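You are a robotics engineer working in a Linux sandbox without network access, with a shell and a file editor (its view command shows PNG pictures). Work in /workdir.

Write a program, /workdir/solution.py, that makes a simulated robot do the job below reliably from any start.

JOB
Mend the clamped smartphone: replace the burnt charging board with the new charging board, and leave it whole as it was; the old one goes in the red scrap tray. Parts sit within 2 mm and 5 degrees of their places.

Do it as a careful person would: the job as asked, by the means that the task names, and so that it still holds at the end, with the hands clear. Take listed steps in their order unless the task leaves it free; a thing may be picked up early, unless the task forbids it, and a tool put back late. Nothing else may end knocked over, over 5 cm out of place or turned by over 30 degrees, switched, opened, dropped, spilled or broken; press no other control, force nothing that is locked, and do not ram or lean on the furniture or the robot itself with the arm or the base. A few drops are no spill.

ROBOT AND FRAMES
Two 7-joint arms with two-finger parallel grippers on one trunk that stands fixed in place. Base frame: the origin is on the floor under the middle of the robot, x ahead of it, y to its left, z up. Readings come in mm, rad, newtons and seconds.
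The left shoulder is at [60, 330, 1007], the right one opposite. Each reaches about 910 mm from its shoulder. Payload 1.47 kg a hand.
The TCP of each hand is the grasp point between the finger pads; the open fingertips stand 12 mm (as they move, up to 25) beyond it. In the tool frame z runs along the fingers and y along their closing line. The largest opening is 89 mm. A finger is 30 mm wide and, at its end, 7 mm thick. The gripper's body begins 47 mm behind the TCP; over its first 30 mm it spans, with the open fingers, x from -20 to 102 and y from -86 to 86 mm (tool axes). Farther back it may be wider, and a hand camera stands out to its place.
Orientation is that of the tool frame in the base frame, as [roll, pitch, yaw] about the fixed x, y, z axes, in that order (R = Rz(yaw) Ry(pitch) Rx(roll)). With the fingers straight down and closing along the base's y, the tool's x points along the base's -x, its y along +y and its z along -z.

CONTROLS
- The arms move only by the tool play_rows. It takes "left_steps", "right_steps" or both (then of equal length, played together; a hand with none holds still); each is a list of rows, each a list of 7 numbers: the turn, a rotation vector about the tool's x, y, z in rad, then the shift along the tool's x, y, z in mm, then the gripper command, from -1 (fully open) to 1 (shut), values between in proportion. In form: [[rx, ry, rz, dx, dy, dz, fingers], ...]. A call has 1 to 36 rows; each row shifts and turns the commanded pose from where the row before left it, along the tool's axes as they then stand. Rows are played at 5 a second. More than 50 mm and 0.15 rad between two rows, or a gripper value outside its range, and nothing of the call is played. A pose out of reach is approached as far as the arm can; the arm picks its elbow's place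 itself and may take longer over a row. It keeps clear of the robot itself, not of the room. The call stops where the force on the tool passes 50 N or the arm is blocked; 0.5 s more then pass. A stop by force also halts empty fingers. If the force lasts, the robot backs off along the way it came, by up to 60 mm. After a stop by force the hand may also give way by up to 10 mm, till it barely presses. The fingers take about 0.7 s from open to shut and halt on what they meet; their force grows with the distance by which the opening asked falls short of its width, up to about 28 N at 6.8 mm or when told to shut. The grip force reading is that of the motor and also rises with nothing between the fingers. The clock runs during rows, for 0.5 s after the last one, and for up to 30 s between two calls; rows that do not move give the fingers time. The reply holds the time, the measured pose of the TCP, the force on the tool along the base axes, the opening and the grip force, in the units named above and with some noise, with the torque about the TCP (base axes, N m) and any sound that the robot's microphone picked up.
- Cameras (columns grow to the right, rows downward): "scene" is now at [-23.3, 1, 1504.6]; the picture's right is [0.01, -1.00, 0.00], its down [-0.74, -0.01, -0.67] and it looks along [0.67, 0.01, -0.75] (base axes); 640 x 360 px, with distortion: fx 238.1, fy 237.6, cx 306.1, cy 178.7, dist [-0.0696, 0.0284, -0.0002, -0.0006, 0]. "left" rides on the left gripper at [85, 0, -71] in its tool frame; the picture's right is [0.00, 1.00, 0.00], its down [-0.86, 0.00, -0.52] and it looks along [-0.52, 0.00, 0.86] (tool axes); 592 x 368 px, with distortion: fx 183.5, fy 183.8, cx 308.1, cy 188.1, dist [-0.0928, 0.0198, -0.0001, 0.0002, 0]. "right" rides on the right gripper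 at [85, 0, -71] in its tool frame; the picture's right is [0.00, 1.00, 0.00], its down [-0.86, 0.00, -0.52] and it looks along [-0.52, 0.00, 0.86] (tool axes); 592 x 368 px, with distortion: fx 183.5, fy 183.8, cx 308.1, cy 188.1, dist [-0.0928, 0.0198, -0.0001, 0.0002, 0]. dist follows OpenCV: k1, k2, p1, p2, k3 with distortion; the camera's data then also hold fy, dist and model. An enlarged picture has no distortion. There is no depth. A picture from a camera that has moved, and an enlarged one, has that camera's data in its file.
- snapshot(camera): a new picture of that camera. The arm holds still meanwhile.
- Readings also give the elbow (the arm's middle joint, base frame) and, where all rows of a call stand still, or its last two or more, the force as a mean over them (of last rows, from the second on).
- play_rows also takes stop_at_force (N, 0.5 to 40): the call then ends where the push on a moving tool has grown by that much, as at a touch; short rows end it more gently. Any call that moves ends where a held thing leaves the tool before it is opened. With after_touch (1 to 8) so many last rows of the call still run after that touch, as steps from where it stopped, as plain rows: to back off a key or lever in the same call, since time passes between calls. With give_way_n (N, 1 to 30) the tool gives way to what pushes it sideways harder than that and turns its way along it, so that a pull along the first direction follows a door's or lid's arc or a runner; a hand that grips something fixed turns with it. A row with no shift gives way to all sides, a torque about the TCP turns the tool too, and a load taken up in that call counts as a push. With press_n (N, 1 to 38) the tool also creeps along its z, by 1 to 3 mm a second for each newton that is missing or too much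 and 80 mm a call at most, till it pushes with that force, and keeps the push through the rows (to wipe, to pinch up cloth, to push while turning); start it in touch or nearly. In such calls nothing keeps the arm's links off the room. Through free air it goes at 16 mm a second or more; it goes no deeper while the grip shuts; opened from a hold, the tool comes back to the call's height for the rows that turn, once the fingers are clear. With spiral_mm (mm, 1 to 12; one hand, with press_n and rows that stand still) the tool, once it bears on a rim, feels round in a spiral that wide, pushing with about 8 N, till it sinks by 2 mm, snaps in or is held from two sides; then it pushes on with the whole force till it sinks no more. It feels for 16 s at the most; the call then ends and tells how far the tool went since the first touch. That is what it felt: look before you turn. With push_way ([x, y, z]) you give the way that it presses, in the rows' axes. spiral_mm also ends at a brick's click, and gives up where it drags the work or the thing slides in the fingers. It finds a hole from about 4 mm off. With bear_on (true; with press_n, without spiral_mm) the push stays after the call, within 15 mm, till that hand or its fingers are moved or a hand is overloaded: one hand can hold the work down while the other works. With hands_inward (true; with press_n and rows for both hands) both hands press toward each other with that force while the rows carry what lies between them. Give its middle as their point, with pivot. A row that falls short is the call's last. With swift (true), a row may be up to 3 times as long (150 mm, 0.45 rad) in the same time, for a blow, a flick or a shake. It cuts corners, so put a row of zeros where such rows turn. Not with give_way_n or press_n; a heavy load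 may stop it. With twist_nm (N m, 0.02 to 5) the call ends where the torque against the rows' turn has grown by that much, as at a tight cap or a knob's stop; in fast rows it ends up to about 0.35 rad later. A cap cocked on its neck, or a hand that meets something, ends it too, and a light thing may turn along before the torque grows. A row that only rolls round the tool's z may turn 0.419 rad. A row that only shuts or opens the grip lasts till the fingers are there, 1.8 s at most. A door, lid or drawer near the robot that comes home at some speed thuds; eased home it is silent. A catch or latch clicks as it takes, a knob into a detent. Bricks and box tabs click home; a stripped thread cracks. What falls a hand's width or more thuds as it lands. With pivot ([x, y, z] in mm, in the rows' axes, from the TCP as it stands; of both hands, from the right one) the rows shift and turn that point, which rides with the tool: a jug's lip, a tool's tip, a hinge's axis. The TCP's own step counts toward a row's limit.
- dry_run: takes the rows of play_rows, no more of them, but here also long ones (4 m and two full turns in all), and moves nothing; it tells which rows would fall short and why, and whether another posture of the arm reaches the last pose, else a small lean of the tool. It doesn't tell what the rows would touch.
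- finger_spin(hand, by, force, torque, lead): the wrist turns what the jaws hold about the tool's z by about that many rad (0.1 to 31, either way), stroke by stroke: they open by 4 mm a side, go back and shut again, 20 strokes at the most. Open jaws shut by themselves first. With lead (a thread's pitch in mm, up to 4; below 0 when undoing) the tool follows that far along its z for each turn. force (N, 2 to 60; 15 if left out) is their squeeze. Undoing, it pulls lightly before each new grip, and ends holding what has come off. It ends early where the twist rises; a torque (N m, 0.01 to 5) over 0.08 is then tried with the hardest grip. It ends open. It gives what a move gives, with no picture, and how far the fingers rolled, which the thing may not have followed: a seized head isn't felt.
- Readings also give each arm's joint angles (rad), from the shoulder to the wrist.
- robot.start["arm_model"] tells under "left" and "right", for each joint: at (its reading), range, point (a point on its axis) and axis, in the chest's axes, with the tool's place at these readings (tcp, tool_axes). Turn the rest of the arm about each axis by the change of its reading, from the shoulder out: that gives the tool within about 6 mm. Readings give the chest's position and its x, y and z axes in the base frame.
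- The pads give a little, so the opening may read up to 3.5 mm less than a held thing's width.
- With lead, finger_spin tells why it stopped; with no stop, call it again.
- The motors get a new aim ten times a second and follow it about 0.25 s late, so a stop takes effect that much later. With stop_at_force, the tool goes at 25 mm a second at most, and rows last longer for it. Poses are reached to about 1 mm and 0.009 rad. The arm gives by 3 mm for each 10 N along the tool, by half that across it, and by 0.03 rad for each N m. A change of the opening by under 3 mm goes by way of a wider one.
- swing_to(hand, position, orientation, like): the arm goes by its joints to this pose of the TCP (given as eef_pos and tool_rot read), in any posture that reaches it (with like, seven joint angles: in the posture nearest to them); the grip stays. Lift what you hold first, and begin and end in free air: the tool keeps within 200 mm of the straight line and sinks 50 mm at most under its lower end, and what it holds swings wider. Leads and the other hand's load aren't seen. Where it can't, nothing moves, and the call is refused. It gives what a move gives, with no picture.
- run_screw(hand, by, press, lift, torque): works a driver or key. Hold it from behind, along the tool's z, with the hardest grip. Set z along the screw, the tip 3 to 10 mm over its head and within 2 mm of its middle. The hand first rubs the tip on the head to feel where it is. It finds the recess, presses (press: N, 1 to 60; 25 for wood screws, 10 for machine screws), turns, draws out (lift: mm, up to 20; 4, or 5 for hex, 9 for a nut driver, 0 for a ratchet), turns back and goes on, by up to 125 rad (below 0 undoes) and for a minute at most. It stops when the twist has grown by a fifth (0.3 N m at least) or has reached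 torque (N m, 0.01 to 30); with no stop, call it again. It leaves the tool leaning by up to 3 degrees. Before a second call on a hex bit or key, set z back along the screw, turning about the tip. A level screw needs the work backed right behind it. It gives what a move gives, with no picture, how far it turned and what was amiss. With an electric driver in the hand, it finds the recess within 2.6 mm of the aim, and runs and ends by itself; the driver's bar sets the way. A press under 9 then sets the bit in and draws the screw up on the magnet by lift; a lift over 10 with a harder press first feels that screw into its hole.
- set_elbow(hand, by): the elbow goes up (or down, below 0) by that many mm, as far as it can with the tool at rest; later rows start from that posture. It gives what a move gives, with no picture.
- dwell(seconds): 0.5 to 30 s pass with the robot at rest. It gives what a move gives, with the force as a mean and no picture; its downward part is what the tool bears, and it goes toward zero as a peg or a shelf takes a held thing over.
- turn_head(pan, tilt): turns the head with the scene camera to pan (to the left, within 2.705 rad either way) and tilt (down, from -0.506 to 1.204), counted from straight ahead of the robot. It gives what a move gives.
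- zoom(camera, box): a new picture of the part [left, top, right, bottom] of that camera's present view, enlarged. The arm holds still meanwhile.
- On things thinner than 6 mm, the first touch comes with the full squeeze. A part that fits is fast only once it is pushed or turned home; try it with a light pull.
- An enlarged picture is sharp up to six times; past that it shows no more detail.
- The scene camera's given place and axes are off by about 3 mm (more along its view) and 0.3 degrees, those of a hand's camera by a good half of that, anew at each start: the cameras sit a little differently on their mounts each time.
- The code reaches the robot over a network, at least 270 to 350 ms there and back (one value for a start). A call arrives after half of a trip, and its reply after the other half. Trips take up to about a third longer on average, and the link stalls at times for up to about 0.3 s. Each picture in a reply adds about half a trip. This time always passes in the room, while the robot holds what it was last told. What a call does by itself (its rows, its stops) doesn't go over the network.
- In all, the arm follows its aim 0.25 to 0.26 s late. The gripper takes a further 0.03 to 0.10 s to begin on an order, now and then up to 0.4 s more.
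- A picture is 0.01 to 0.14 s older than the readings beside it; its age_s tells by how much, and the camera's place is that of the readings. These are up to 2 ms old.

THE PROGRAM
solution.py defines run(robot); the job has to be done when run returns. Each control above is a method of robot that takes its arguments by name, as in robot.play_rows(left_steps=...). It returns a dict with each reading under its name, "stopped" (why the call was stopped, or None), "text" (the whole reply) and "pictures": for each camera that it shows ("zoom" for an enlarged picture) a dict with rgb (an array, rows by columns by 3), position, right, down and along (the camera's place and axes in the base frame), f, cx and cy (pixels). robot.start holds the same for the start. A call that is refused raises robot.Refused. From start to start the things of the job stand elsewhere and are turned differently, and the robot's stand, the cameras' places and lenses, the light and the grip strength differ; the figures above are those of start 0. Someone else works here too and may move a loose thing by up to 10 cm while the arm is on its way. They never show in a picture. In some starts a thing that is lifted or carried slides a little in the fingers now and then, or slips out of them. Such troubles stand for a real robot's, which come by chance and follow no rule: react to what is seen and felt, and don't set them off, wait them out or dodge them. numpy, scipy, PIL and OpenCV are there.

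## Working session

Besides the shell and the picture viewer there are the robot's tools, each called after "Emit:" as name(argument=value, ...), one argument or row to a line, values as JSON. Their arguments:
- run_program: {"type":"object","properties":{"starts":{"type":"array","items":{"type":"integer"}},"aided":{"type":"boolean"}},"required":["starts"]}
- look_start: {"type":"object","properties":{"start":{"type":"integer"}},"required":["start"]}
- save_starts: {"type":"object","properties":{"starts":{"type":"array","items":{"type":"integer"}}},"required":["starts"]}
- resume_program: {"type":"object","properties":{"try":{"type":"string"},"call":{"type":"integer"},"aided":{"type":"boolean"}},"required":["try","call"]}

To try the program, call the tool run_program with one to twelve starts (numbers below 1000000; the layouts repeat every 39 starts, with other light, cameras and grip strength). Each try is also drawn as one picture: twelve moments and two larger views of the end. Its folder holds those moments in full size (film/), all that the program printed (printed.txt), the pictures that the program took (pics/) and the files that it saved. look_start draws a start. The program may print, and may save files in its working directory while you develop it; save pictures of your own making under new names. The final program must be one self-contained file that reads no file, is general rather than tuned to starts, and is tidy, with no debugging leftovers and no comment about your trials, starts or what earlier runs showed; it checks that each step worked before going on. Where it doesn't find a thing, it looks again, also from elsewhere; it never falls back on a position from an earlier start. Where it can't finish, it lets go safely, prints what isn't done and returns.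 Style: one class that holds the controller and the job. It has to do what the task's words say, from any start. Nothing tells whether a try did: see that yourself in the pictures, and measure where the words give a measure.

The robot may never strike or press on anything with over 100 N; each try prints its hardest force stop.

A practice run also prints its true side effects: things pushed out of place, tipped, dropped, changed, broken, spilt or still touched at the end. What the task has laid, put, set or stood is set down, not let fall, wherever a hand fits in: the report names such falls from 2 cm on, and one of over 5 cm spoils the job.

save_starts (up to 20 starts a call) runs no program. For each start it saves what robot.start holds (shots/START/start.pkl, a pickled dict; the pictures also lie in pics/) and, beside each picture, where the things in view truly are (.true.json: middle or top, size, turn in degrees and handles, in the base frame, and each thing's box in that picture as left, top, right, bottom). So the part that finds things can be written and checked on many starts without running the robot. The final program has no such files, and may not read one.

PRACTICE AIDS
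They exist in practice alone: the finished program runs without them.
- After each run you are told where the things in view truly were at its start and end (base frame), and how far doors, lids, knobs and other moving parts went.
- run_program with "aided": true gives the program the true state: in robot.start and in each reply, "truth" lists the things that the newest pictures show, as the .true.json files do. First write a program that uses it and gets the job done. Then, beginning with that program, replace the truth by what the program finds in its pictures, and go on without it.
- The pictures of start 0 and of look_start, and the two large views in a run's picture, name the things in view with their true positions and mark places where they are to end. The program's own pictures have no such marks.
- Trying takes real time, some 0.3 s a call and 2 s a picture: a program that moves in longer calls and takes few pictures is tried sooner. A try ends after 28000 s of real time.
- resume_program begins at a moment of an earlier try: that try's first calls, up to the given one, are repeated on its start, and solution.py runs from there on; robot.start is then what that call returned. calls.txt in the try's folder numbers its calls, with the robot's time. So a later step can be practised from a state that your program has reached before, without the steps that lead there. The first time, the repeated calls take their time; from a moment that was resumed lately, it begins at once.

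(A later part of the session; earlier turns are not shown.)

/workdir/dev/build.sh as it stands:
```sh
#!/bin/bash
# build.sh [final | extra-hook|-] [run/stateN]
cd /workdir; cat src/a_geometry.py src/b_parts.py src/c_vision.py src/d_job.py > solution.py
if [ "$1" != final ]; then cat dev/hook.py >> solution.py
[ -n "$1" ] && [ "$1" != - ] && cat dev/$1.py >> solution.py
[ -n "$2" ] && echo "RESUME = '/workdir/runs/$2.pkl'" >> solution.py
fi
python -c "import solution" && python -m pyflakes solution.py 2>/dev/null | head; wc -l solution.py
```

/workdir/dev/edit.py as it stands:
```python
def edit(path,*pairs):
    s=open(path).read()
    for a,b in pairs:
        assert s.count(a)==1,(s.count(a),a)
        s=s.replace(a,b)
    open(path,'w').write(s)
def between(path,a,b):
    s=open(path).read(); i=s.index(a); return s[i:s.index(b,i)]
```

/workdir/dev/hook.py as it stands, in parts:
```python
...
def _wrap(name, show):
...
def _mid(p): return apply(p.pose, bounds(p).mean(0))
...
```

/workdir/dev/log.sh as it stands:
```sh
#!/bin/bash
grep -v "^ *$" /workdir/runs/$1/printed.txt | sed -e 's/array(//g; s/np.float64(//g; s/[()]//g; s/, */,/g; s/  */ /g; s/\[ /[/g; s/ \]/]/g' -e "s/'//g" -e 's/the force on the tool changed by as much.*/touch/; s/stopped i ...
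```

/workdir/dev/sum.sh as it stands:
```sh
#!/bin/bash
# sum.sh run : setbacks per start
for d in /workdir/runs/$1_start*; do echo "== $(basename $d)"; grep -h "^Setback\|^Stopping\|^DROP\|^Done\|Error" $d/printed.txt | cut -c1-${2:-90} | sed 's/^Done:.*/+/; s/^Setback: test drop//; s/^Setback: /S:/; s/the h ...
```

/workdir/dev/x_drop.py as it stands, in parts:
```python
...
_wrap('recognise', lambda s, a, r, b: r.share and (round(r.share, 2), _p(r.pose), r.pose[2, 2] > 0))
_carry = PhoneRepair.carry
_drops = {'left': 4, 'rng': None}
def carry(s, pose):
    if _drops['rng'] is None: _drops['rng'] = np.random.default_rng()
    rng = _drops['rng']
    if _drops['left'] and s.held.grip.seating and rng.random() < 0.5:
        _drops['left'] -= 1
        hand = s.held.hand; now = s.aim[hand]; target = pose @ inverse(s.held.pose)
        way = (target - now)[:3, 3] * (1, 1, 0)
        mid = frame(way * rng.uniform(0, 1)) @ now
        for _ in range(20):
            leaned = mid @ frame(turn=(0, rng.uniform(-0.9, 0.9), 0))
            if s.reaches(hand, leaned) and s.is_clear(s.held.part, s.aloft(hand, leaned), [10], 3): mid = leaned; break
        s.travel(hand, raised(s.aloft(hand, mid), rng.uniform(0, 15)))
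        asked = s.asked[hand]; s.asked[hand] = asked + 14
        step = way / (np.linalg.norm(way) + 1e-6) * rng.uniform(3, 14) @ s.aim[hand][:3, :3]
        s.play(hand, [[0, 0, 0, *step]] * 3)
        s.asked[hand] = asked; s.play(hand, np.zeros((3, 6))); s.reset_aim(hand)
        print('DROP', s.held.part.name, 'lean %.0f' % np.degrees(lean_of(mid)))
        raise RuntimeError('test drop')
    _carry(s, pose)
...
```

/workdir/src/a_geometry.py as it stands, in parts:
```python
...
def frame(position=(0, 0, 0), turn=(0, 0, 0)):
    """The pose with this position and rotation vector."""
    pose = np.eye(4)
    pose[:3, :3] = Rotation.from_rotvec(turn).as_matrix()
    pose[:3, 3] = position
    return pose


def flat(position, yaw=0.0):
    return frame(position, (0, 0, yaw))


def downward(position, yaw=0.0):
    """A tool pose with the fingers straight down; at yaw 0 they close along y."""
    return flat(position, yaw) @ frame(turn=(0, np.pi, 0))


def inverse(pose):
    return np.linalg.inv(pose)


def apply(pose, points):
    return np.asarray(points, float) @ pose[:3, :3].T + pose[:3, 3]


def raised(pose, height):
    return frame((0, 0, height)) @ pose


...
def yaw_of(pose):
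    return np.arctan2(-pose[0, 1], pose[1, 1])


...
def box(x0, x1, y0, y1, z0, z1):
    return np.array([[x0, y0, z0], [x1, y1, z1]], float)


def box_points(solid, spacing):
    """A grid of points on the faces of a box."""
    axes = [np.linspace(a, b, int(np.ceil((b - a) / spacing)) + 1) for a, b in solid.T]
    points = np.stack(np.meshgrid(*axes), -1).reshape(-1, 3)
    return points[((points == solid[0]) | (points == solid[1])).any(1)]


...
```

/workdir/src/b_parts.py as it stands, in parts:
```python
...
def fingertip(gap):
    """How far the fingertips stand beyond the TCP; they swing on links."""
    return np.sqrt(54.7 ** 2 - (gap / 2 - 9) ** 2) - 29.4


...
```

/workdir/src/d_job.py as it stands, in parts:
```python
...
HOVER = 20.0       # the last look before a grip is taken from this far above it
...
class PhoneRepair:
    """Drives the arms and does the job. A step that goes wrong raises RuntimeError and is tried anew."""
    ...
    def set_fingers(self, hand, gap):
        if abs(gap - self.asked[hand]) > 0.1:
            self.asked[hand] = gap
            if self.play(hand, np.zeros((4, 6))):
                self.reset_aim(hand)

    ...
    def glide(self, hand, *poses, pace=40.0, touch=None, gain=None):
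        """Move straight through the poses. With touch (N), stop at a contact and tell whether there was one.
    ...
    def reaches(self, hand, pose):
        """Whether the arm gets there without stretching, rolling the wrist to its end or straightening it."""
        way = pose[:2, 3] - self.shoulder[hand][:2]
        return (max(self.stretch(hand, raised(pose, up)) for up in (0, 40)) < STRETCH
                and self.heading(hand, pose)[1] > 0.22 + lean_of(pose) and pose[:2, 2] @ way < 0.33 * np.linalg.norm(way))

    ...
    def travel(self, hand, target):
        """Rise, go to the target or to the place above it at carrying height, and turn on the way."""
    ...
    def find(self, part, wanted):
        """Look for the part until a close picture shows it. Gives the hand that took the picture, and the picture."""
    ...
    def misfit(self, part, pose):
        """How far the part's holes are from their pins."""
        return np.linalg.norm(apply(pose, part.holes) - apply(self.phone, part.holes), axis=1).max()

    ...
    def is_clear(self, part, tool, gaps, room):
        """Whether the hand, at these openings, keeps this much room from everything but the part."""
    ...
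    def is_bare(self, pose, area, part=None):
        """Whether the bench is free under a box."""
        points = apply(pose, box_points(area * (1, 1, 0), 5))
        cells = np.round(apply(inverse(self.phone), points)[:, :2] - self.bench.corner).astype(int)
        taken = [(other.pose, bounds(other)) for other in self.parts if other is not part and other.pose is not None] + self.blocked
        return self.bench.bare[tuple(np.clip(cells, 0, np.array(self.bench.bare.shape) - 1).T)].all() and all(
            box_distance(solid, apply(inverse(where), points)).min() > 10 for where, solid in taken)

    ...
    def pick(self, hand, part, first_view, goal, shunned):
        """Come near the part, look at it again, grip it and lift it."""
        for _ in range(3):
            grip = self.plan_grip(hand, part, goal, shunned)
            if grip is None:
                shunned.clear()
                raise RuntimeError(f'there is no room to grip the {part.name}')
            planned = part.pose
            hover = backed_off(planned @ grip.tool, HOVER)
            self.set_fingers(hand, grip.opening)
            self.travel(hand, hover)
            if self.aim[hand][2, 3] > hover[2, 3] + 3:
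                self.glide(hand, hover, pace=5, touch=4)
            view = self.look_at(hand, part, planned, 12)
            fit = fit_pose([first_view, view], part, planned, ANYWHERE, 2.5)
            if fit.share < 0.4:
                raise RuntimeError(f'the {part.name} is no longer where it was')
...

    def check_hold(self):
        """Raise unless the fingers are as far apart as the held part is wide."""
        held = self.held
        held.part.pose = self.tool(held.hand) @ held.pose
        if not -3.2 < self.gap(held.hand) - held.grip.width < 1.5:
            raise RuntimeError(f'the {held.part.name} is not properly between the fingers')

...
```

```bash
cd /workdir && for s in 20 21; do dev/log.sh 023_start$s 170 | grep "DROP flex\|find flex" ; echo; done; dev/log.sh 023_start18 170 | sed -n '/DROP burnt/,$p' | head -9; ls runs/023_start18/v1[3-5]*
```

```text
#73 t144.7 find flex clip,right,[619.88 -59.67 760.02] y-0.1 l0.0,[631.9 ,-50.7 ,763.37],[632.0,-51.0,764.0],-90.0,0 [0.99,0.99]
DROP flex clip lean 13
#103 t211.3 find flex clip,right,[598.66 -159.32 745.72] y73.6 l0.0,[586.65,-168.3 ,742.37],[587.0,-168.0,742.0],163.0,180 [0.96,0.96,0.51,0.56,0.51,0.7,1.0,0.99]
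#231 t469.6 find flex clip,right,[569.61 -185.32 739.02] y89.7 l0.0,[560.68,-173.27,742.37],[561.0,-173.0,742.0],180.0,0 [0.36,1.0,0.28,1.0,0.28,0.98]

#126 t249.2 find flex clip,right,[620.01 -59.77 760.19] y-0.0 l0.0,[632.01,-50.77,763.54],[632.0,-51.0,764.0],-90.0,0 [1.0,1.0]
DROP flex clip lean 14
#146 t289.2 find flex clip,right,[558.33 -92.06 739.19] y18.0 l0.0,[566.96,-79.8 ,742.54],[567.0,-81.0,742.0],-72.0,0 [0.26,0.41,0.11,0.27,0.11,0.27,1.0,0.99]
#235 t485.5 find flex clip,right,[543.04 -170.04 739.19] y-0.2 l0.0,[555.06,-161.08,742.54],[555.0,-161.0,742.0],-90.0,0 [1.0,1.0]
#254 t530.3 find flex clip,right,[546.23 -109.15 750.23] y-144.9 l1.1,[561.22,-109.68,746.84],[561.0,-110.0,747.0],-55.0,180 [0.78,0.82,0.33,0.2,0.54,0.32,0.78,1.0]
#282 t597.3 find flex clip,right,[563.66 -179.28 739.19] y90.0 l0.0,[554.66,-167.28,742.54],[555.0,-167.0,742.0],-180.0,0 [1.0,0.99]

DROP burnt board lean 6
Setback: test drop
 let go at [4.07 47.48 21.13] y0.1 l5.5 F [0.4,-0.5,-0.3] gap 2.7 snap False
#146 t290.9 recognise 0.57,[620.82 29.74 744.15] y173.2 l2.7,np.True_ [0.43,0.21,0.4,0.55,0.45,0.45,0.3,0.42]
#150 t299.1 recognise 0.79,[620.84 29.85 744.29] y-6.9 l4.1,np.False_ [0.94,0.94,0.55,0.89,0.94,0.6,0.89,0.56]
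#150 t299.1 at_rest [620.84 29.85 744.29] y-6.9 l4.1,->,[620.8 29.79 744.42] y-6.9 l4.1 [0.94]
#150 t299.1 find burnt board,left,[620.8 29.79 744.42] y-6.9 l4.1,[621.08,29.97,741.43],[621.0,30.0,742.0],-97.0,176 [0.94,0.55,0.89,0.94,0.6,0.89,0.56,0.94]
#150 t299.1 plan_grip None 
#150 pick raised [] [578.4 29.5 828.] y90.1 l0.1,12.4
runs/023_start18/v146.pkl
runs/023_start18/v148.pkl
runs/023_start18/v150.pkl
runs/023_start18/v152.pkl
runs/023_start18/v154.pkl
runs/023_start18/v156.pkl
runs/023_start18/v158.pkl
```

```bash
cd /workdir && python - <<'E'
exec(open('dev/edit.py').read())
D='src/d_job.py'; B='src/b_parts.py'
edit(D,
("""                shunned.clear()
                raise RuntimeError(f'there is no room""","""                shunned.clear()
                if self.misfit(part, part.pose) > 1.5:
                    self.draw_clear(hand, part)
                raise RuntimeError(f'there is no room"""),
("    def check_hold(self):",
'''    def draw_clear(self, hand, part):
        """Put the closed fingertips on a part that lies too close to something, and draw it towards the open bench."""
        points = apply(part.pose, np.vstack([box_points(solid, 3) for solid in part.solids]))
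        middle, area = points.mean(0), box(-45, 45, -45, 45, 0, 0)
        spots = self.spots(apply(inverse(self.phone), middle)[:2])
        way = next((spot for spot in spots if self.is_bare(flat(spot), area, part)), spots[0])[:2] - middle[:2]
        shift = frame((*30 * way / np.linalg.norm(way), 0))
        nearest_first = points[np.argsort(np.linalg.norm((points - middle)[:, :2], axis=1) - 4 * points[:, 2])]
        for point, quarter in itertools.product(nearest_first[:300:5], range(4)):
            tool = downward(point, yaw_of(part.pose) + quarter * np.pi / 2)
            under = np.all(abs(apply(inverse(tool), points)[:, :2]) < (12.5, 7), axis=1)
            tool[2, 3] = points[under, 2].max() + fingertip(0)
            if all(self.reaches(hand, pose) and self.is_clear(part, pose, [0], 0.7) for pose in (tool, shift @ tool)):
                self.set_fingers(hand, 0)
                self.travel(hand, tool)
                if self.glide(hand, raised(tool, 5), pace=5, touch=3) or self.glide(hand, raised(tool, -3), pace=1.5, touch=3):
                    self.glide(hand, shift @ raised(self.aim[hand], -0.7), pace=3, touch=12, gain=0)
                    part.pose = frame((*(self.tool(hand) - tool)[:2, 3], 0)) @ part.pose
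                self.glide(hand, raised(self.aim[hand], HOVER), pace=7)
                return

    def check_hold(self):'''))
E
cat > dev/x_drag.py <<'E'

_wrap('draw_clear', lambda s, a, r, b: _mid(a[1]))
_bring = PhoneRepair.bring
_gl = PhoneRepair.glide
def _glide(s, hand, *p, **k):
    r = _gl(s, hand, *p, **k)
    if k.get('touch') == 12: print('      drag', s.robot.n, r, 'F', s.reading[hand + '_ft_force'], 'z %.1f' % (s.tool(hand) - p[-1])[2, 3])
    return r
PhoneRepair.glide = _glide
def bring(s, part, goal):
    if goal == 'tray':
        for p in (s.ringer, s.clip, s.new):
            hand, view = s.find(p, s.fitter); s.draw_clear(hand, p); s.find(p, s.fitter)
        raise RuntimeError('end of test')
    _bring(s, part, goal)
PhoneRepair.bring = bring
E
dev/build.sh x_drag
```

```text
1421 solution.py
```

Emit:
run_program(
  starts=[0],
  aided=true,
)

```text
start 0: the program ran to its end; ended at 258 s after 122 calls; force stops 0; side effects: none; picture: runs/024_start0/film.png
truly, at the start (base frame, mm): new charging board middle [566.0, -270.0, 743.0], turned 131.0 degrees; steel flex clip middle [632.0, -51.0, 764.0], turned -90.0 degrees; black ringer module middle [629.0, -79.0, 764.0], turned -90.0 degrees; burnt charging board middle [620.0, -60.0, 763.0], turned -90.0 degrees; scrap top [670.0, 210.0, 744.0], turned -90.0 degrees; red scrap tray middle [670.0, 210.0, 750.0], turned -90.0 degrees; board rest middle [650.0, -250.0, 744.0], turned -90.0 degrees; battery drawer middle [689.0, 492.0, 1017.0], slid to -0.0 (shut 0.0, open 115.0); sim tray drawer middle [689.0, 492.0, 955.0], slid to 0.0 (shut 0.0, open 115.0)
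truly, at the end (base frame, mm): new charging board middle [564.0, -252.0, 743.0], turned 131.0 degrees; steel flex clip middle [545.0, -168.0, 742.0], turned -90.0 degrees; black ringer module middle [540.0, -91.0, 742.0], turned 0.0 degrees; burnt charging board middle [620.0, -60.0, 763.0], turned -90.0 degrees; scrap top [670.0, 210.0, 744.0], turned -90.0 degrees; battery drawer middle [689.0, 492.0, 1017.0], slid to -0.0 (shut 0.0, open 115.0); sim tray drawer middle [689.0, 492.0, 955.0], slid to 0.0 (shut 0.0, open 115.0); lens drawer middle [689.0, 492.0, 893.0], slid to 0.0 (shut 0.0, open 115.0); motor drawer middle [689.0, 592.0, 955.0], slid to -0.0 (shut 0.0, open 115.0); shield drawer middle [689.0, 592.0, 893.0], slid to -0.0 (shut 0.0, open 115.0); board rest middle [650.0, -250.0, 744.0], turned -90.0 degrees; white lead middle [610.0, -596.0, 742.0]
truly, parts that move: battery drawer slides from 0 (shut) to 115 (open) mm: -0 at the start, -0 to -0 on the way, -0 at the end; sim tray drawer slides from 0 (shut) to 115 (open) mm: 0 at the start, 0 to 0 on the way, 0 at the end; lens drawer slides from 0 (shut) to 115 (open) mm: 0 at the start, 0 to 0 on the way, 0 at the end; motor drawer slides from 0 (shut) to 115 (open) mm: -0 at the start, -0 to -0 on the way, -0 at the end; shield drawer slides from 0 (shut) to 115 (open) mm: -0 at the start, -0 to -0 on the way, -0 at the end
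urnt board in the scrap tray, fit the new board, refit the flex clip, refit the ringer.
```

```bash
cd /workdir && dev/log.sh 024_start0 170 | sed -n '/Done: take the flex/,$p' | grep -v "at_rest\|ease"
```

```text
Done: take the flex clip out
#91 t181.0 find ringer,right,[541.53 -120.45 739.3] y89.6 l0.0,[561.1 ,-111.59,742.95],[561.0,-111.0,742.0],0.0,0 [0.98,0.97]
 #95 t194.5 [row 7 right hand: touch
 drag 96 False F [0.3,-0.5,3.2] z 1.0
#97 t199.8 draw_clear [540.01 -90.36 742.95] 
#100 t207.7 find ringer,right,[520.63 -99.87 739.3] y89.6 l0.0,[540.19,-91.01,742.95],[540.0,-91.0,742.0],0.0,0 [0.99,0.98]
#102 t210.0 find flex clip,right,[548.65 -168.83 739.3] y-0.2 l0.0,[560.67,-159.86,742.65],[561.0,-160.0,742.0],-90.0,0 [0.98,0.96]
 #105 t219.4 [row 7 right hand: touch
 drag 106 False F [1.4,-0.5,2.3] z 0.6
#107 t224.7 draw_clear [534.3 -172.9 742.65] 
#110 t230.2 find flex clip,right,[533.26 -177.2 739.3] y-0.2 l0.0,[545.28,-168.23,742.65],[545.0,-168.0,742.0],-90.0,0 [0.07,0.99,0.27,0.99,0.27,0.98]
#112 t232.8 find new board,right,[565.62 -270.59 740.3] y-138.9 l0.0,[565.82,-270.41,743.3],[566.0,-270.0,743.0],131.0,0 [0.87,0.87]
 #115 t241.6 [row 6 right hand: touch
 drag 116 False F [0.3,-0.4,3.0] z 0.5
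#117 t246.9 draw_clear [563.46 -240.23 743.3] 
#120 t251.8 find new board,right,[564.09 -252.56 740.3] y-139.1 l0.0,[564.3 ,-252.38,743.3],[564.0,-252.0,743.0],131.0,0 [0.12,0.45,0.85,0.85]
Stopping: end of test. Not done: put the burnt board in the scrap tray,fit the new board,refit the flex clip,refit the ringer.
```

```bash
cd /workdir && sed -i 's/shift @ raised(self.aim\[hand\], -0.7)/shift @ raised(self.aim[hand], -1)/' src/d_job.py && python - <<'E'
exec(open('dev/edit.py').read())
edit('dev/x_drop.py',("rng.random() < 0.5:","rng.random() < (0.3 if s.held.part.snaps else 0.65):"),("_carry = P","_wrap('draw_clear', lambda s, a, r, b: _mid(a[1]))\n_carry = P"))
E
dev/build.sh x_drop
```

```text
1431 solution.py
```

Emit:
run_program(
  starts=[23,25,26,27,28,30],
  aided=true,
)

```text
start 23: the program ran to its end; ended at 899 s after 420 calls; force stops 0; side effects: none; picture: runs/025_start23/film.png
truly, at the start (base frame, mm): new charging board middle [711.0, -134.0, 743.0], turned -3.0 degrees; steel flex clip middle [632.0, -1.0, 764.0], turned -90.0 degrees; black ringer module middle [629.0, -29.0, 764.0], turned -90.0 degrees; burnt charging board middle [620.0, -10.0, 763.0], turned -90.0 degrees; scrap top [670.0, 260.0, 744.0], turned -90.0 degrees; board rest middle [650.0, -200.0, 744.0], turned -90.0 degrees; white wide plug middle [713.0, -490.0, 744.0], turned -90.0 degrees; white lead middle [610.0, -546.0, 742.0]; red scrap tray middle [670.0, 260.0, 750.0], turned -90.0 degrees; phone leaflet middle [856.0, -5.0, 882.0], turned -92.0 degrees; white small plug middle [701.0, -605.0, 744.0], turned -90.0 degrees; battery drawer middle [689.0, 542.0, 1017.0], slid to -0.0 (shut 0.0, open 115.0)
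truly, at the end (base frame, mm): new charging board middle [620.0, -9.0, 763.0], turned -89.0 degrees; steel flex clip middle [632.0, -1.0, 764.0], turned -90.0 degrees; black ringer module middle [629.0, -29.0, 764.0], turned -90.0 degrees; burnt charging board middle [668.0, 257.0, 747.0], turned -91.0 degrees; scrap top [670.0, 262.0, 744.0], turned -90.0 degrees; battery drawer middle [689.0, 542.0, 1017.0], slid to -0.0 (shut 0.0, open 115.0); sim tray drawer middle [689.0, 542.0, 955.0], slid to 0.0 (shut 0.0, open 115.0); lens drawer middle [689.0, 542.0, 893.0], slid to 0.0 (shut 0.0, open 115.0); sub board drawer middle [689.0, 642.0, 1017.0], slid to 0.0 (shut 0.0, open 115.0); motor drawer middle [689.0, 642.0, 955.0], slid to -0.0 (shut 0.0, open 115.0); white lead middle [610.0, -546.0, 742.0]; shield drawer middle [689.0, 642.0, 893.0], slid to -0.0 (shut 0.0, open 115.0); red scrap tray middle [670.0, 262.0, 750.0], turned -90.0 degrees; board rest middle [650.0, -200.0, 744.0], turned -90.0 degrees
truly, parts that move: battery drawer slides from 0 (shut) to 115 (open) mm: -0 at the start, -0 to -0 on the way, -0 at the end; sim tray drawer slides from 0 (shut) to 115 (open) mm: 0 at the start, 0 to 0 on the way, 0 at the end; lens drawer slides from 0 (shut) to 115 (open) mm: 0 at the start, 0 to 0 on the way, 0 at the end; sub board drawer slides from 0 (shut) to 115 (open) mm: 0 at the start, 0 to 0 on the way, 0 at the end; motor drawer slides from 0 (shut) to 115 (open) mm: -0 at the start, -0 to -0 on the way, -0 at the end; shield drawer slides from 0 (shut) to 115 (open) mm: -0 at the start, -0 to -0 on the way, -0 at the end; top spares cabinet drawer slides from 0 (shut) to 445 (open) mm: 0 at the start, 0 to 0 on the way, 0 at the end
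418 t889.5 check_seated ([629.0, -29.0, 764.0], -90.0, 0) [0.92]
Done: refit the ringer

start 25: the program ran to its end; ended at 1242 s after 519 calls; force stops 0; side effects: none; picture: runs/025_start25/film.png
truly, at the start (base frame, mm): new charging board middle [633.0, 128.0, 743.0], turned -149.0 degrees; steel flex clip middle [632.0, -1.0, 764.0], turned -90.0 degrees; black ringer module middle [629.0, -29.0, 764.0], turned -90.0 degrees; burnt charging board middle [620.0, -10.0, 763.0], turned -90.0 degrees; scrap top [670.0, 260.0, 744.0], turned -90.0 degrees; board rest middle [650.0, -200.0, 744.0], turned -90.0 degrees; red scrap tray middle [670.0, 260.0, 750.0], turned -90.0 degrees; phone leaflet middle [860.0, -22.0, 882.0], turned -88.0 degrees; battery drawer middle [689.0, 542.0, 1017.0], slid to -0.0 (shut 0.0, open 115.0); sim tray drawer middle [689.0, 542.0, 955.0], slid to 0.0 (shut 0.0, open 115.0)
truly, at the end (base frame, mm): new charging board middle [620.0, -10.0, 763.0], turned -90.0 degrees; steel flex clip middle [632.0, -1.0, 764.0], turned -90.0 degrees; black ringer module middle [629.0, -29.0, 764.0], turned -90.0 degrees; burnt charging board middle [667.0, 256.0, 747.0], turned -90.0 degrees; scrap top [670.0, 260.0, 744.0], turned -90.0 degrees; battery drawer middle [689.0, 542.0, 1017.0], slid to -0.0 (shut 0.0, open 115.0); sim tray drawer middle [689.0, 542.0, 955.0], slid to 0.0 (shut 0.0, open 115.0); lens drawer middle [689.0, 542.0, 893.0], slid to 0.0 (shut 0.0, open 115.0); sub board drawer middle [689.0, 642.0, 1017.0], slid to 0.0 (shut 0.0, open 115.0); white lead middle [610.0, -546.0, 742.0]; motor drawer middle [689.0, 642.0, 955.0], slid to -0.0 (shut 0.0, open 115.0); shield drawer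 middle [689.0, 642.0, 893.0], slid to -0.0 (shut 0.0, open 115.0); red scrap tray middle [670.0, 260.0, 750.0], turned -90.0 degrees; board rest middle [650.0, -200.0, 744.0], turned -90.0 degrees
truly, parts that move: battery drawer slides from 0 (shut) to 115 (open) mm: -0 at the start, -0 to -0 on the way, -0 at the end; sim tray drawer slides from 0 (shut) to 115 (open) mm: 0 at the start, 0 to 0 on the way, 0 at the end; lens drawer slides from 0 (shut) to 115 (open) mm: 0 at the start, 0 to 0 on the way, 0 at the end; sub board drawer slides from 0 (shut) to 115 (open) mm: 0 at the start, 0 to 0 on the way, 0 at the end; motor drawer slides from 0 (shut) to 115 (open) mm: -0 at the start, -0 to -0 on the way, -0 at the end; shield drawer slides from 0 (shut) to 115 (open) mm: -0 at the start, -0 to -0 on the way, -0 at the end; top spares cabinet drawer slides from 0 (shut) to 445 (open) mm: 0 at the start, 0 to 0 on the way, 0 at the end
517 t1231.6 check_seated ([629.0, -29.0, 764.0], -90.0, 0) [0.9]
Done: refit the ringer

start 26: the program ran to its end; ended at 625 s after 281 calls; force stops 0; side effects: none; picture: runs/025_start26/film.png
truly, at the start (base frame, mm): new charging board middle [577.0, -149.0, 743.0], turned -162.0 degrees; steel flex clip middle [632.0, -1.0, 764.0], turned -90.0 degrees; black ringer module middle [629.0, -29.0, 764.0], turned -90.0 degrees; burnt charging board middle [620.0, -10.0, 763.0], turned -90.0 degrees; scrap top [670.0, 260.0, 744.0], turned -90.0 degrees; board rest middle [650.0, -200.0, 744.0], turned -90.0 degrees; red scrap tray middle [670.0, 260.0, 750.0], turned -90.0 degrees; battery drawer middle [689.0, 542.0, 1017.0], slid to -0.0 (shut 0.0, open 115.0); sim tray drawer middle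 [689.0, 542.0, 955.0], slid to 0.0 (shut 0.0, open 115.0)
truly, at the end (base frame, mm): new charging board middle [620.0, -10.0, 763.0], turned -90.0 degrees; steel flex clip middle [632.0, -1.0, 764.0], turned -90.0 degrees; black ringer module middle [629.0, -29.0, 764.0], turned -90.0 degrees; burnt charging board middle [668.0, 248.0, 747.0], turned -90.0 degrees; scrap top [671.0, 260.0, 744.0], turned -90.0 degrees; battery drawer middle [689.0, 542.0, 1017.0], slid to -0.0 (shut 0.0, open 115.0); sim tray drawer middle [689.0, 542.0, 955.0], slid to 0.0 (shut 0.0, open 115.0); lens drawer middle [689.0, 542.0, 893.0], slid to 0.0 (shut 0.0, open 115.0); sub board drawer middle [689.0, 642.0, 1017.0], slid to 0.0 (shut 0.0, open 115.0); motor drawer middle [689.0, 642.0, 955.0], slid to -0.0 (shut 0.0, open 115.0); white lead middle [610.0, -546.0, 742.0]; shield drawer middle [689.0, 642.0, 893.0], slid to -0.0 (shut 0.0, open 115.0); red scrap tray middle [671.0, 260.0, 750.0], turned -90.0 degrees; board rest middle [650.0, -200.0, 744.0], turned -90.0 degrees
truly, parts that move: battery drawer slides from 0 (shut) to 115 (open) mm: -0 at the start, -0 to -0 on the way, -0 at the end; sim tray drawer slides from 0 (shut) to 115 (open) mm: 0 at the start, 0 to 0 on the way, 0 at the end; lens drawer slides from 0 (shut) to 115 (open) mm: 0 at the start, 0 to 0 on the way, 0 at the end; sub board drawer slides from 0 (shut) to 115 (open) mm: 0 at the start, 0 to 0 on the way, 0 at the end; motor drawer slides from 0 (shut) to 115 (open) mm: -0 at the start, -0 to -0 on the way, -0 at the end; shield drawer slides from 0 (shut) to 115 (open) mm: -0 at the start, -0 to -0 on the way, -0 at the end; top spares cabinet drawer slides from 0 (shut) to 445 (open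) mm: 0 at the start, 0 to 0 on the way, 0 at the end
279 t615.1 check_seated ([629.0, -29.0, 764.0], -90.0, 0) [0.94]
Done: refit the ringer

start 27: the program ran to its end; ended at 689 s after 315 calls; force stops 0; side effects: none; picture: runs/025_start27/film.png
truly, at the start (base frame, mm): new charging board middle [567.0, -246.0, 743.0], turned -20.0 degrees; steel flex clip middle [632.0, -51.0, 764.0], turned -90.0 degrees; black ringer module middle [629.0, -79.0, 764.0], turned -90.0 degrees; burnt charging board middle [620.0, -60.0, 763.0], turned -90.0 degrees; scrap top [670.0, 210.0, 744.0], turned -90.0 degrees; board rest middle [650.0, -250.0, 744.0], turned -90.0 degrees; red scrap tray middle [670.0, 210.0, 750.0], turned -90.0 degrees; white wide plug middle [713.0, -540.0, 744.0], turned -90.0 degrees; white lead middle [610.0, -596.0, 742.0]; phone leaflet middle [856.0, -67.0, 882.0], turned -90.0 degrees; battery drawer middle [689.0, 492.0, 1017.0], slid to -0.0 (shut 0.0, open 115.0); sim tray drawer middle [689.0, 492.0, 955.0], slid to 0.0 (shut 0.0, open 115.0); lens drawer middle [689.0, 492.0, 893.0], slid to 0.0 (shut 0.0, open 115.0)
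truly, at the end (base frame, mm): new charging board middle [619.0, -60.0, 763.0], turned -90.0 degrees; steel flex clip middle [632.0, -51.0, 764.0], turned 90.0 degrees; black ringer module middle [629.0, -79.0, 764.0], turned -90.0 degrees; burnt charging board middle [666.0, 214.0, 747.0], turned 90.0 degrees; scrap top [670.0, 210.0, 744.0], turned -90.0 degrees; battery drawer middle [689.0, 492.0, 1017.0], slid to -0.0 (shut 0.0, open 115.0); sim tray drawer middle [689.0, 492.0, 955.0], slid to 0.0 (shut 0.0, open 115.0); lens drawer middle [689.0, 492.0, 893.0], slid to 0.0 (shut 0.0, open 115.0); sub board drawer middle [689.0, 592.0, 1017.0], slid to 0.0 (shut 0.0, open 115.0); motor drawer middle [689.0, 592.0, 955.0], slid to -0.0 (shut 0.0, open 115.0); shield drawer middle [689.0, 592.0, 893.0], slid to -0.0 (shut 0.0, open 115.0); board rest middle [650.0, -250.0, 744.0], turned -90.0 degrees; white lead middle [610.0, -596.0, 742.0]
truly, parts that move: battery drawer slides from 0 (shut) to 115 (open) mm: -0 at the start, -0 to -0 on the way, -0 at the end; sim tray drawer slides from 0 (shut) to 115 (open) mm: 0 at the start, 0 to 0 on the way, 0 at the end; lens drawer slides from 0 (shut) to 115 (open) mm: 0 at the start, 0 to 0 on the way, 0 at the end; sub board drawer slides from 0 (shut) to 115 (open) mm: 0 at the start, 0 to 0 on the way, 0 at the end; motor drawer slides from 0 (shut) to 115 (open) mm: -0 at the start, -0 to -0 on the way, -0 at the end; shield drawer slides from 0 (shut) to 115 (open) mm: -0 at the start, -0 to -0 on the way, -0 at the end
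313 t683.0 check_seated ([629.0, -79.0, 764.0], -90.0, 0) [0.96]
Done: refit the ringer

start 28: the program ran to its end; ended at 899 s after 328 calls; force stops 0; side effects: none; picture: runs/025_start28/film.png
truly, at the start (base frame, mm): new charging board middle [610.0, 29.0, 743.0], turned -105.0 degrees; steel flex clip middle [632.0, -101.0, 764.0], turned -90.0 degrees; black ringer module middle [629.0, -129.0, 764.0], turned -90.0 degrees; burnt charging board middle [620.0, -110.0, 763.0], turned -90.0 degrees; scrap top [670.0, 160.0, 744.0], turned -90.0 degrees; battery drawer middle [689.0, 442.0, 1017.0], slid to -0.0 (shut 0.0, open 115.0); sim tray drawer middle [689.0, 442.0, 955.0], slid to 0.0 (shut 0.0, open 115.0); red scrap tray middle [670.0, 160.0, 750.0], turned -90.0 degrees; lens drawer middle [689.0, 442.0, 893.0], slid to 0.0 (shut 0.0, open 115.0); board rest middle [650.0, -300.0, 744.0], turned -90.0 degrees; sub board drawer middle [689.0, 542.0, 1017.0], slid to 0.0 (shut 0.0, open 115.0)
truly, at the end (base frame, mm): new charging board middle [612.0, 29.0, 743.0], turned -105.0 degrees; steel flex clip middle [555.0, -210.0, 742.0], turned -90.0 degrees; black ringer module middle [555.0, -162.0, 742.0], turned -90.0 degrees; burnt charging board middle [546.0, -106.0, 743.0], turned 0.0 degrees; scrap top [670.0, 160.0, 744.0], turned -90.0 degrees; battery drawer middle [689.0, 442.0, 1017.0], slid to -0.0 (shut 0.0, open 115.0); sim tray drawer middle [689.0, 442.0, 955.0], slid to 0.0 (shut 0.0, open 115.0); sub board drawer middle [689.0, 542.0, 1017.0], slid to 0.0 (shut 0.0, open 115.0); lens drawer middle [689.0, 442.0, 893.0], slid to 0.0 (shut 0.0, open 115.0); motor drawer middle [689.0, 542.0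, 955.0], slid to -0.0 (shut 0.0, open 115.0); shield drawer middle [689.0, 542.0, 893.0], slid to -0.0 (shut 0.0, open 115.0); board rest middle [650.0, -300.0, 744.0], turned -90.0 degrees; top spares cabinet drawer middle [580.0, 600.0, 744.0], slid to 0.0 (shut 0.0, open 445.0)
truly, parts that move: battery drawer slides from 0 (shut) to 115 (open) mm: -0 at the start, -0 to -0 on the way, -0 at the end; sim tray drawer slides from 0 (shut) to 115 (open) mm: 0 at the start, 0 to 0 on the way, 0 at the end; lens drawer slides from 0 (shut) to 115 (open) mm: 0 at the start, 0 to 0 on the way, 0 at the end; sub board drawer slides from 0 (shut) to 115 (open) mm: 0 at the start, 0 to 0 on the way, 0 at the end; motor drawer slides from 0 (shut) to 115 (open) mm: -0 at the start, -0 to -0 on the way, -0 at the end; shield drawer slides from 0 (shut) to 115 (open) mm: -0 at the start, -0 to -0 on the way, -0 at the end; top spares cabinet drawer slides from 0 (shut) to 445 (open) mm: 0 at the start, 0 to 0 on the way, 0 at the end
urnt board in the scrap tray, fit the new board, refit the flex clip, refit the ringer.

start 30: the program ran to its end; ended at 861 s after 385 calls; force stops 0; side effects: none; picture: runs/025_start30/film.png
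truly, at the start (base frame, mm): new charging board middle [593.0, -141.0, 743.0], turned 119.0 degrees; steel flex clip middle [682.0, -101.0, 764.0], turned -90.0 degrees; black ringer module middle [679.0, -129.0, 764.0], turned -90.0 degrees; burnt charging board middle [670.0, -110.0, 763.0], turned -90.0 degrees; scrap top [720.0, 160.0, 744.0], turned -90.0 degrees; board rest middle [700.0, -300.0, 744.0], turned -90.0 degrees
truly, at the end (base frame, mm): new charging board middle [670.0, -110.0, 763.0], turned -90.0 degrees; steel flex clip middle [682.0, -101.0, 764.0], turned -90.0 degrees; black ringer module middle [679.0, -129.0, 764.0], turned -90.0 degrees; burnt charging board middle [710.0, 160.0, 747.0], turned 90.0 degrees; scrap top [720.0, 160.0, 744.0], turned -90.0 degrees; battery drawer middle [739.0, 442.0, 1017.0], slid to -0.0 (shut 0.0, open 115.0); sim tray drawer middle [739.0, 442.0, 955.0], slid to 0.0 (shut 0.0, open 115.0); sub board drawer middle [739.0, 542.0, 1017.0], slid to 0.0 (shut 0.0, open 115.0); lens drawer middle [739.0, 442.0, 893.0], slid to 0.0 (shut 0.0, open 115.0); motor drawer middle [739.0, 542.0, 955.0], slid to -0.0 (shut 0.0, open 115.0); shield drawer middle [739.0, 542.0, 893.0], slid to -0.0 (shut 0.0, open 115.0)
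truly, parts that move: battery drawer slides from 0 (shut) to 115 (open) mm: -0 at the start, -0 to -0 on the way, -0 at the end; sim tray drawer slides from 0 (shut) to 115 (open) mm: 0 at the start, 0 to 0 on the way, 0 at the end; lens drawer slides from 0 (shut) to 115 (open) mm: 0 at the start, 0 to 0 on the way, 0 at the end; sub board drawer slides from 0 (shut) to 115 (open) mm: 0 at the start, 0 to 0 on the way, 0 at the end; motor drawer slides from 0 (shut) to 115 (open) mm: -0 at the start, -0 to -0 on the way, -0 at the end; shield drawer slides from 0 (shut) to 115 (open) mm: -0 at the start, -0 to -0 on the way, -0 at the end
83 t851.3 check_seated ([679.0, -129.0, 764.0], -90.0, 0) [0.93]
Done: refit the ringer
```

```bash
cd /workdir && dev/sum.sh 025
```

```text
== 025_start23
+ DROP flex clip lean 9 S:the fingers met something beside the flex clip + DROP burnt board lean 22 S:the fingers met something beside the burnt board S:the fingers met something beside the burnt board DROP burnt board lean 13 DROP burnt board lean 28 S:the tray is not properly in sight + + + + 
== 025_start25
DROP ringer lean 19 + DROP flex clip lean 21 S:the fingers met something beside the flex clip S:the fingers met something beside the flex clip S:the fingers met something beside the flex clip S:the fingers met something beside the flex clip S:the fingers met something beside the flex clip S:the fingers met something beside the flex clip S:the fingers met something beside the flex clip S:the fingers met something beside the flex clip S:the fingers met something beside the flex clip S:the fingers met something beside the flex clip S:the fingers met something beside the flex clip S:the fingers met something beside the flex clip S:the fingers met something beside the flex clip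 S:the fingers met something beside the flex clip + DROP burnt board lean 19 DROP burnt board lean 7 S:stopped in row 4 (left hand): the held thing left t S:the tray is not properly in sight + + + + 
== 025_start26
+ + DROP burnt board lean 4 DROP burnt board lean 18 DROP burnt board lean 48 DROP burnt board lean 48 S:the burnt board is no longer where it was + + + + 
== 025_start27
+ DROP flex clip lean 0 DROP flex clip lean 17 + DROP burnt board lean 16 S:stopped in row 26 (left hand): the held thing left + + S:stopped in row 5 (right hand): the held thing left + + 
== 025_start28
+ + S:the burnt board is not properly between the fingers DROP burnt board lean 10 S:the fingers met something beside the burnt board S:the fingers met something beside the burnt board S:the fingers met something beside the burnt board S:the fingers met something beside the burnt board S:the fingers met something beside the burnt board S:the fingers met something beside the burnt board S:the fingers met something beside the burnt board S:the fingers met something beside the burnt board Stopping: no success with the burnt board. Not done: put the burnt board in the scrap tray 
== 025_start30
S:stopped in row 5 (right hand): the held thing left S:the fingers met something beside the ringer + + DROP burnt board lean 13 DROP burnt board lean 20 DROP burnt board lean 9 S:there is no room to grip the burnt board S:stopped in row 8 (left hand): the held thing left t + S:stopped in row 9 (right hand): the held thing left S:stopped in row 20 (right hand): the held thing lef + S:the flex clip has shifted in the fingers + + 
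```

```bash
cd /workdir && dev/log.sh 025_start25 150 | sed -n '/DROP flex/,$p' | head -24; echo; dev/log.sh 025_start28 150 | sed -n '/DROP burnt/,$p' | grep -v "ease\|recog" | head -40
```

```text
DROP flex clip lean 21
#118 lower raised [] [615.1 -23.1 809.2] y179.5 l20.6,9.8
Setback: test drop
 let go at [-17.11 -21.88 16.43] y-0.5 l16.3 F [0.6,0.8,-0.2] gap 9.8 snap False
#123 t247.8 recognise 1.0,[638.44 -7.15 758.76] y178.2 l6.5,np.True_ [0.3,1.0,0.22,1.0,0.23]
#123 t247.8 at_rest [614.04 -24.38 761.55] y-1.8 l6.5,->,[615.22 -25.16 759.91] y1.3 l0.0 [0.69]
#123 t247.8 find flex clip,right,[615.22 -25.16 759.91] y1.3 l0.0,[627.01,-15.88,763.26],[626.0,-15.0,765.0],-92.0,8 [0.3,1.0,0.22,1.0,0.23,0.69]
#123 t247.8 plan_grip False,1,-3.6,38,[13.8 ,9. ,4.76],[631.01 -15.78 788.1] y-178.7 l0.0,576 
#125 t257.6 at_rest [613.45 -23.52 763.13] y-2.3 l7.6,->,[613.17 -23.67 759.91] y-1.8 l0.0 [0.59]
#128 t264.2 ease False,miss,[-0.05,0.57,0.19] 
 #129 t266.2 [row 6 right hand: touch
#129 t266.2 ease True,miss,[-0.54,0.06,1.59] 
#129 pick raised [1.0,0.59] [628.9 -15.2 789.7] y178.1 l0.2,18.6
Setback: the fingers met something beside the flex clip
#132 t271.8 recognise 1.0,[613.85 -24.27 762.06] y-1.8 l6.8,np.True_ [1.0]
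#132 t271.8 at_rest [613.85 -24.27 762.06] y-1.8 l6.8,->,[615.27 -25.52 759.91] y2.3 l0.0 [0.72]
#132 t271.8 find flex clip,right,[615.27 -25.52 759.91] y2.3 l0.0,[626.9 ,-16.06,763.26],[626.0,-15.0,765.0],-92.0,8 [1.0,0.72]
#132 t271.8 plan_grip False,1,-3.6,38,[13.8 ,9. ,4.76],[630.9 -15.9 788.1] y2.3 l0.0,576 
#134 t284.1 at_rest [613.53 -23.59 762.91] y-2.1 l7.4,->,[615.64 -23.28 759.91] y-3.0 l0.0 [0.62]
#135 t287.6 ease False,miss,[-0.38,0.61,0.4] 
 #136 t289.6 [row 6 right hand: touch
#136 t289.6 ease True,miss,[0.02,-0.39,1.6] 
#136 pick raised [1.0,0.62] [632.2 -15.5 789.7] y-3.0 l0.2,18.6
Setback: the fingers met something beside the flex clip

DROP burnt board lean 10
Setback: test drop
 let go at [40.38 161.95 32.91] y-1.4 l9.9 F [0.2,-0.2,1.0] gap 2.3 snap False
#138 t307.0 at_rest [646.81 22.3 739.14] y11.1 l0.8,->,[646.61 21.81 740.42] y11.1 l0.0 [0.77]
#138 t307.0 find burnt board,left,[646.61 21.81 740.42] y11.1 l0.0,[646.34,21.76,743.42],[646.0,22.0,743.0],-79.0,0 [0.48,0.5,0.52,0.38,0.12,0.57,0.49
#138 t307.0 plan_grip True,1,0,54,[-2. ,27.75,4.5],[639.32 48.66 767.76] y-168.9 l0.0,568 
#141 t318.5 at_rest [646.49 21.68 740.5] y11.0 l1.6,->,[645.99 21.8 740.42] y11.1 l0.0 [0.73]
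 #143 t323.5 [row 3 left hand: touch
#143 pick raised [0.76,0.73] [638.8 48.5 771.5] y-168.8 l0.1,12.3
Setback: the fingers met something beside the burnt board
#146 t330.3 at_rest [646.64 22.02 740.48] y11.1 l1.0,->,[646.63 22.07 740.42] y11.1 l0.0 [0.76]
#146 t330.3 find burnt board,left,[646.63 22.07 740.42] y11.1 l0.0,[646.37,22.01,743.42],[646.0,22.0,743.0],-79.0,0 [0.61,0.54,0.7,0.79,0.68,0.74,0.71
#146 t330.3 plan_grip True,1,0,54,[-2. ,27.75,4.5],[639.32 48.91 767.76] y11.1 l0.0,568 
#149 t342.0 at_rest [646.61 21.81 740.67] y11.2 l0.7,->,[646.76 21.71 740.42] y11.1 l0.0 [0.98]
 #153 t350.1 [row 4 left hand: touch
#153 pick raised [0.78,0.98] [639.8 49.5 771.3] y10.9 l0.1,12.8
Setback: the fingers met something beside the burnt board
#156 t356.1 at_rest [646.79 21.95 740.36] y10.6 l1.0,->,[646.75 21.95 740.42] y10.6 l0.0 [0.79]
#156 t356.1 find burnt board,left,[646.75 21.95 740.42] y10.6 l0.0,[646.48,21.9 ,743.42],[646.0,22.0,743.0],-80.0,0 [0.8,0.79]
#156 t356.1 plan_grip False,1,-4.1,63,[-2. ,27.75,4.25],[639.69 48.86 767.36] y-169.4 l0.0,568 
#159 t374.0 at_rest [646.79 21.5 741.] y10.5 l1.0,->,[646.27 21.37 740.42] y10.6 l0.0 [0.78]
 #165 t384.7 [row 3 left hand: touch
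#165 pick raised [0.79,0.78] [638.6 48.6 771.5] y-169.5 l0.1,12.9
Setback: the fingers met something beside the burnt board
#168 t391.4 at_rest [647.08 21.82 740.51] y10.7 l0.7,->,[647.1 21.87 740.42] y10.7 l0.0 [0.79]
#168 t391.4 find burnt board,left,[647.1 21.87 740.42] y10.7 l0.0,[646.83,21.82,743.42],[646.0,22.0,743.0],-80.0,0 [0.8,0.79]
#168 t391.4 plan_grip False,1,-4.1,63,[-2. ,27.75,4.25],[639.98 48.77 767.36] y10.7 l0.0,568 
#171 t405.5 at_rest [647.1 21.62 740.75] y10.7 l0.8,->,[647.33 21.62 740.42] y10.6 l0.0 [0.98]
 #173 t410.3 [row 4 left hand: touch
#173 pick raised [0.8,0.98] [640.8 47.6 771.5] y10.7 l0.0,12.8
Setback: the fingers met something beside the burnt board
#176 t416.3 at_rest [647.33 21.99 740.2] y10.2 l0.8,->,[647.26 21.89 740.42] y10.1 l0.0 [0.79]
#176 t416.3 find burnt board,left,[647.26 21.89 740.42] y10.1 l0.0,[646.99,21.84,743.42],[647.0,21.0,743.0],-80.0,0 [0.65,0.5,0.72,0.72,0.8,0.62,0.6,0
#176 t416.3 plan_grip False,1,-4.1,63,[-2. ,27.75,4.25],[638.47 48.51 767.36] y-169.9 l0.0,567 
#179 t436.5 at_rest [647.29 21.44 740.97] y10.1 l0.8,->,[646.82 21.3 740.42] y10.1 l0.0 [0.77]
 #183 t444.4 [row 3 left hand: touch
#183 pick raised [0.79,0.77] [637.1 48.2 771.4] y-169.8 l0.0,12.5
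Setback: the fingers met something beside the burnt board
#186 t451.0 at_rest [647.89 21.48 739.91] y9.5 l0.9,->,[647.72 21.24 740.42] y9.4 l0.0 [0.79]
#186 t451.0 find burnt board,left,[647.72 21.24 740.42] y9.4 l0.0,[647.45,21.2 ,743.42],[647.0,21.0,743.0],-81.0,0 [0.67,0.55,0.68,0.8,0.69,0.59,0.6,0
```

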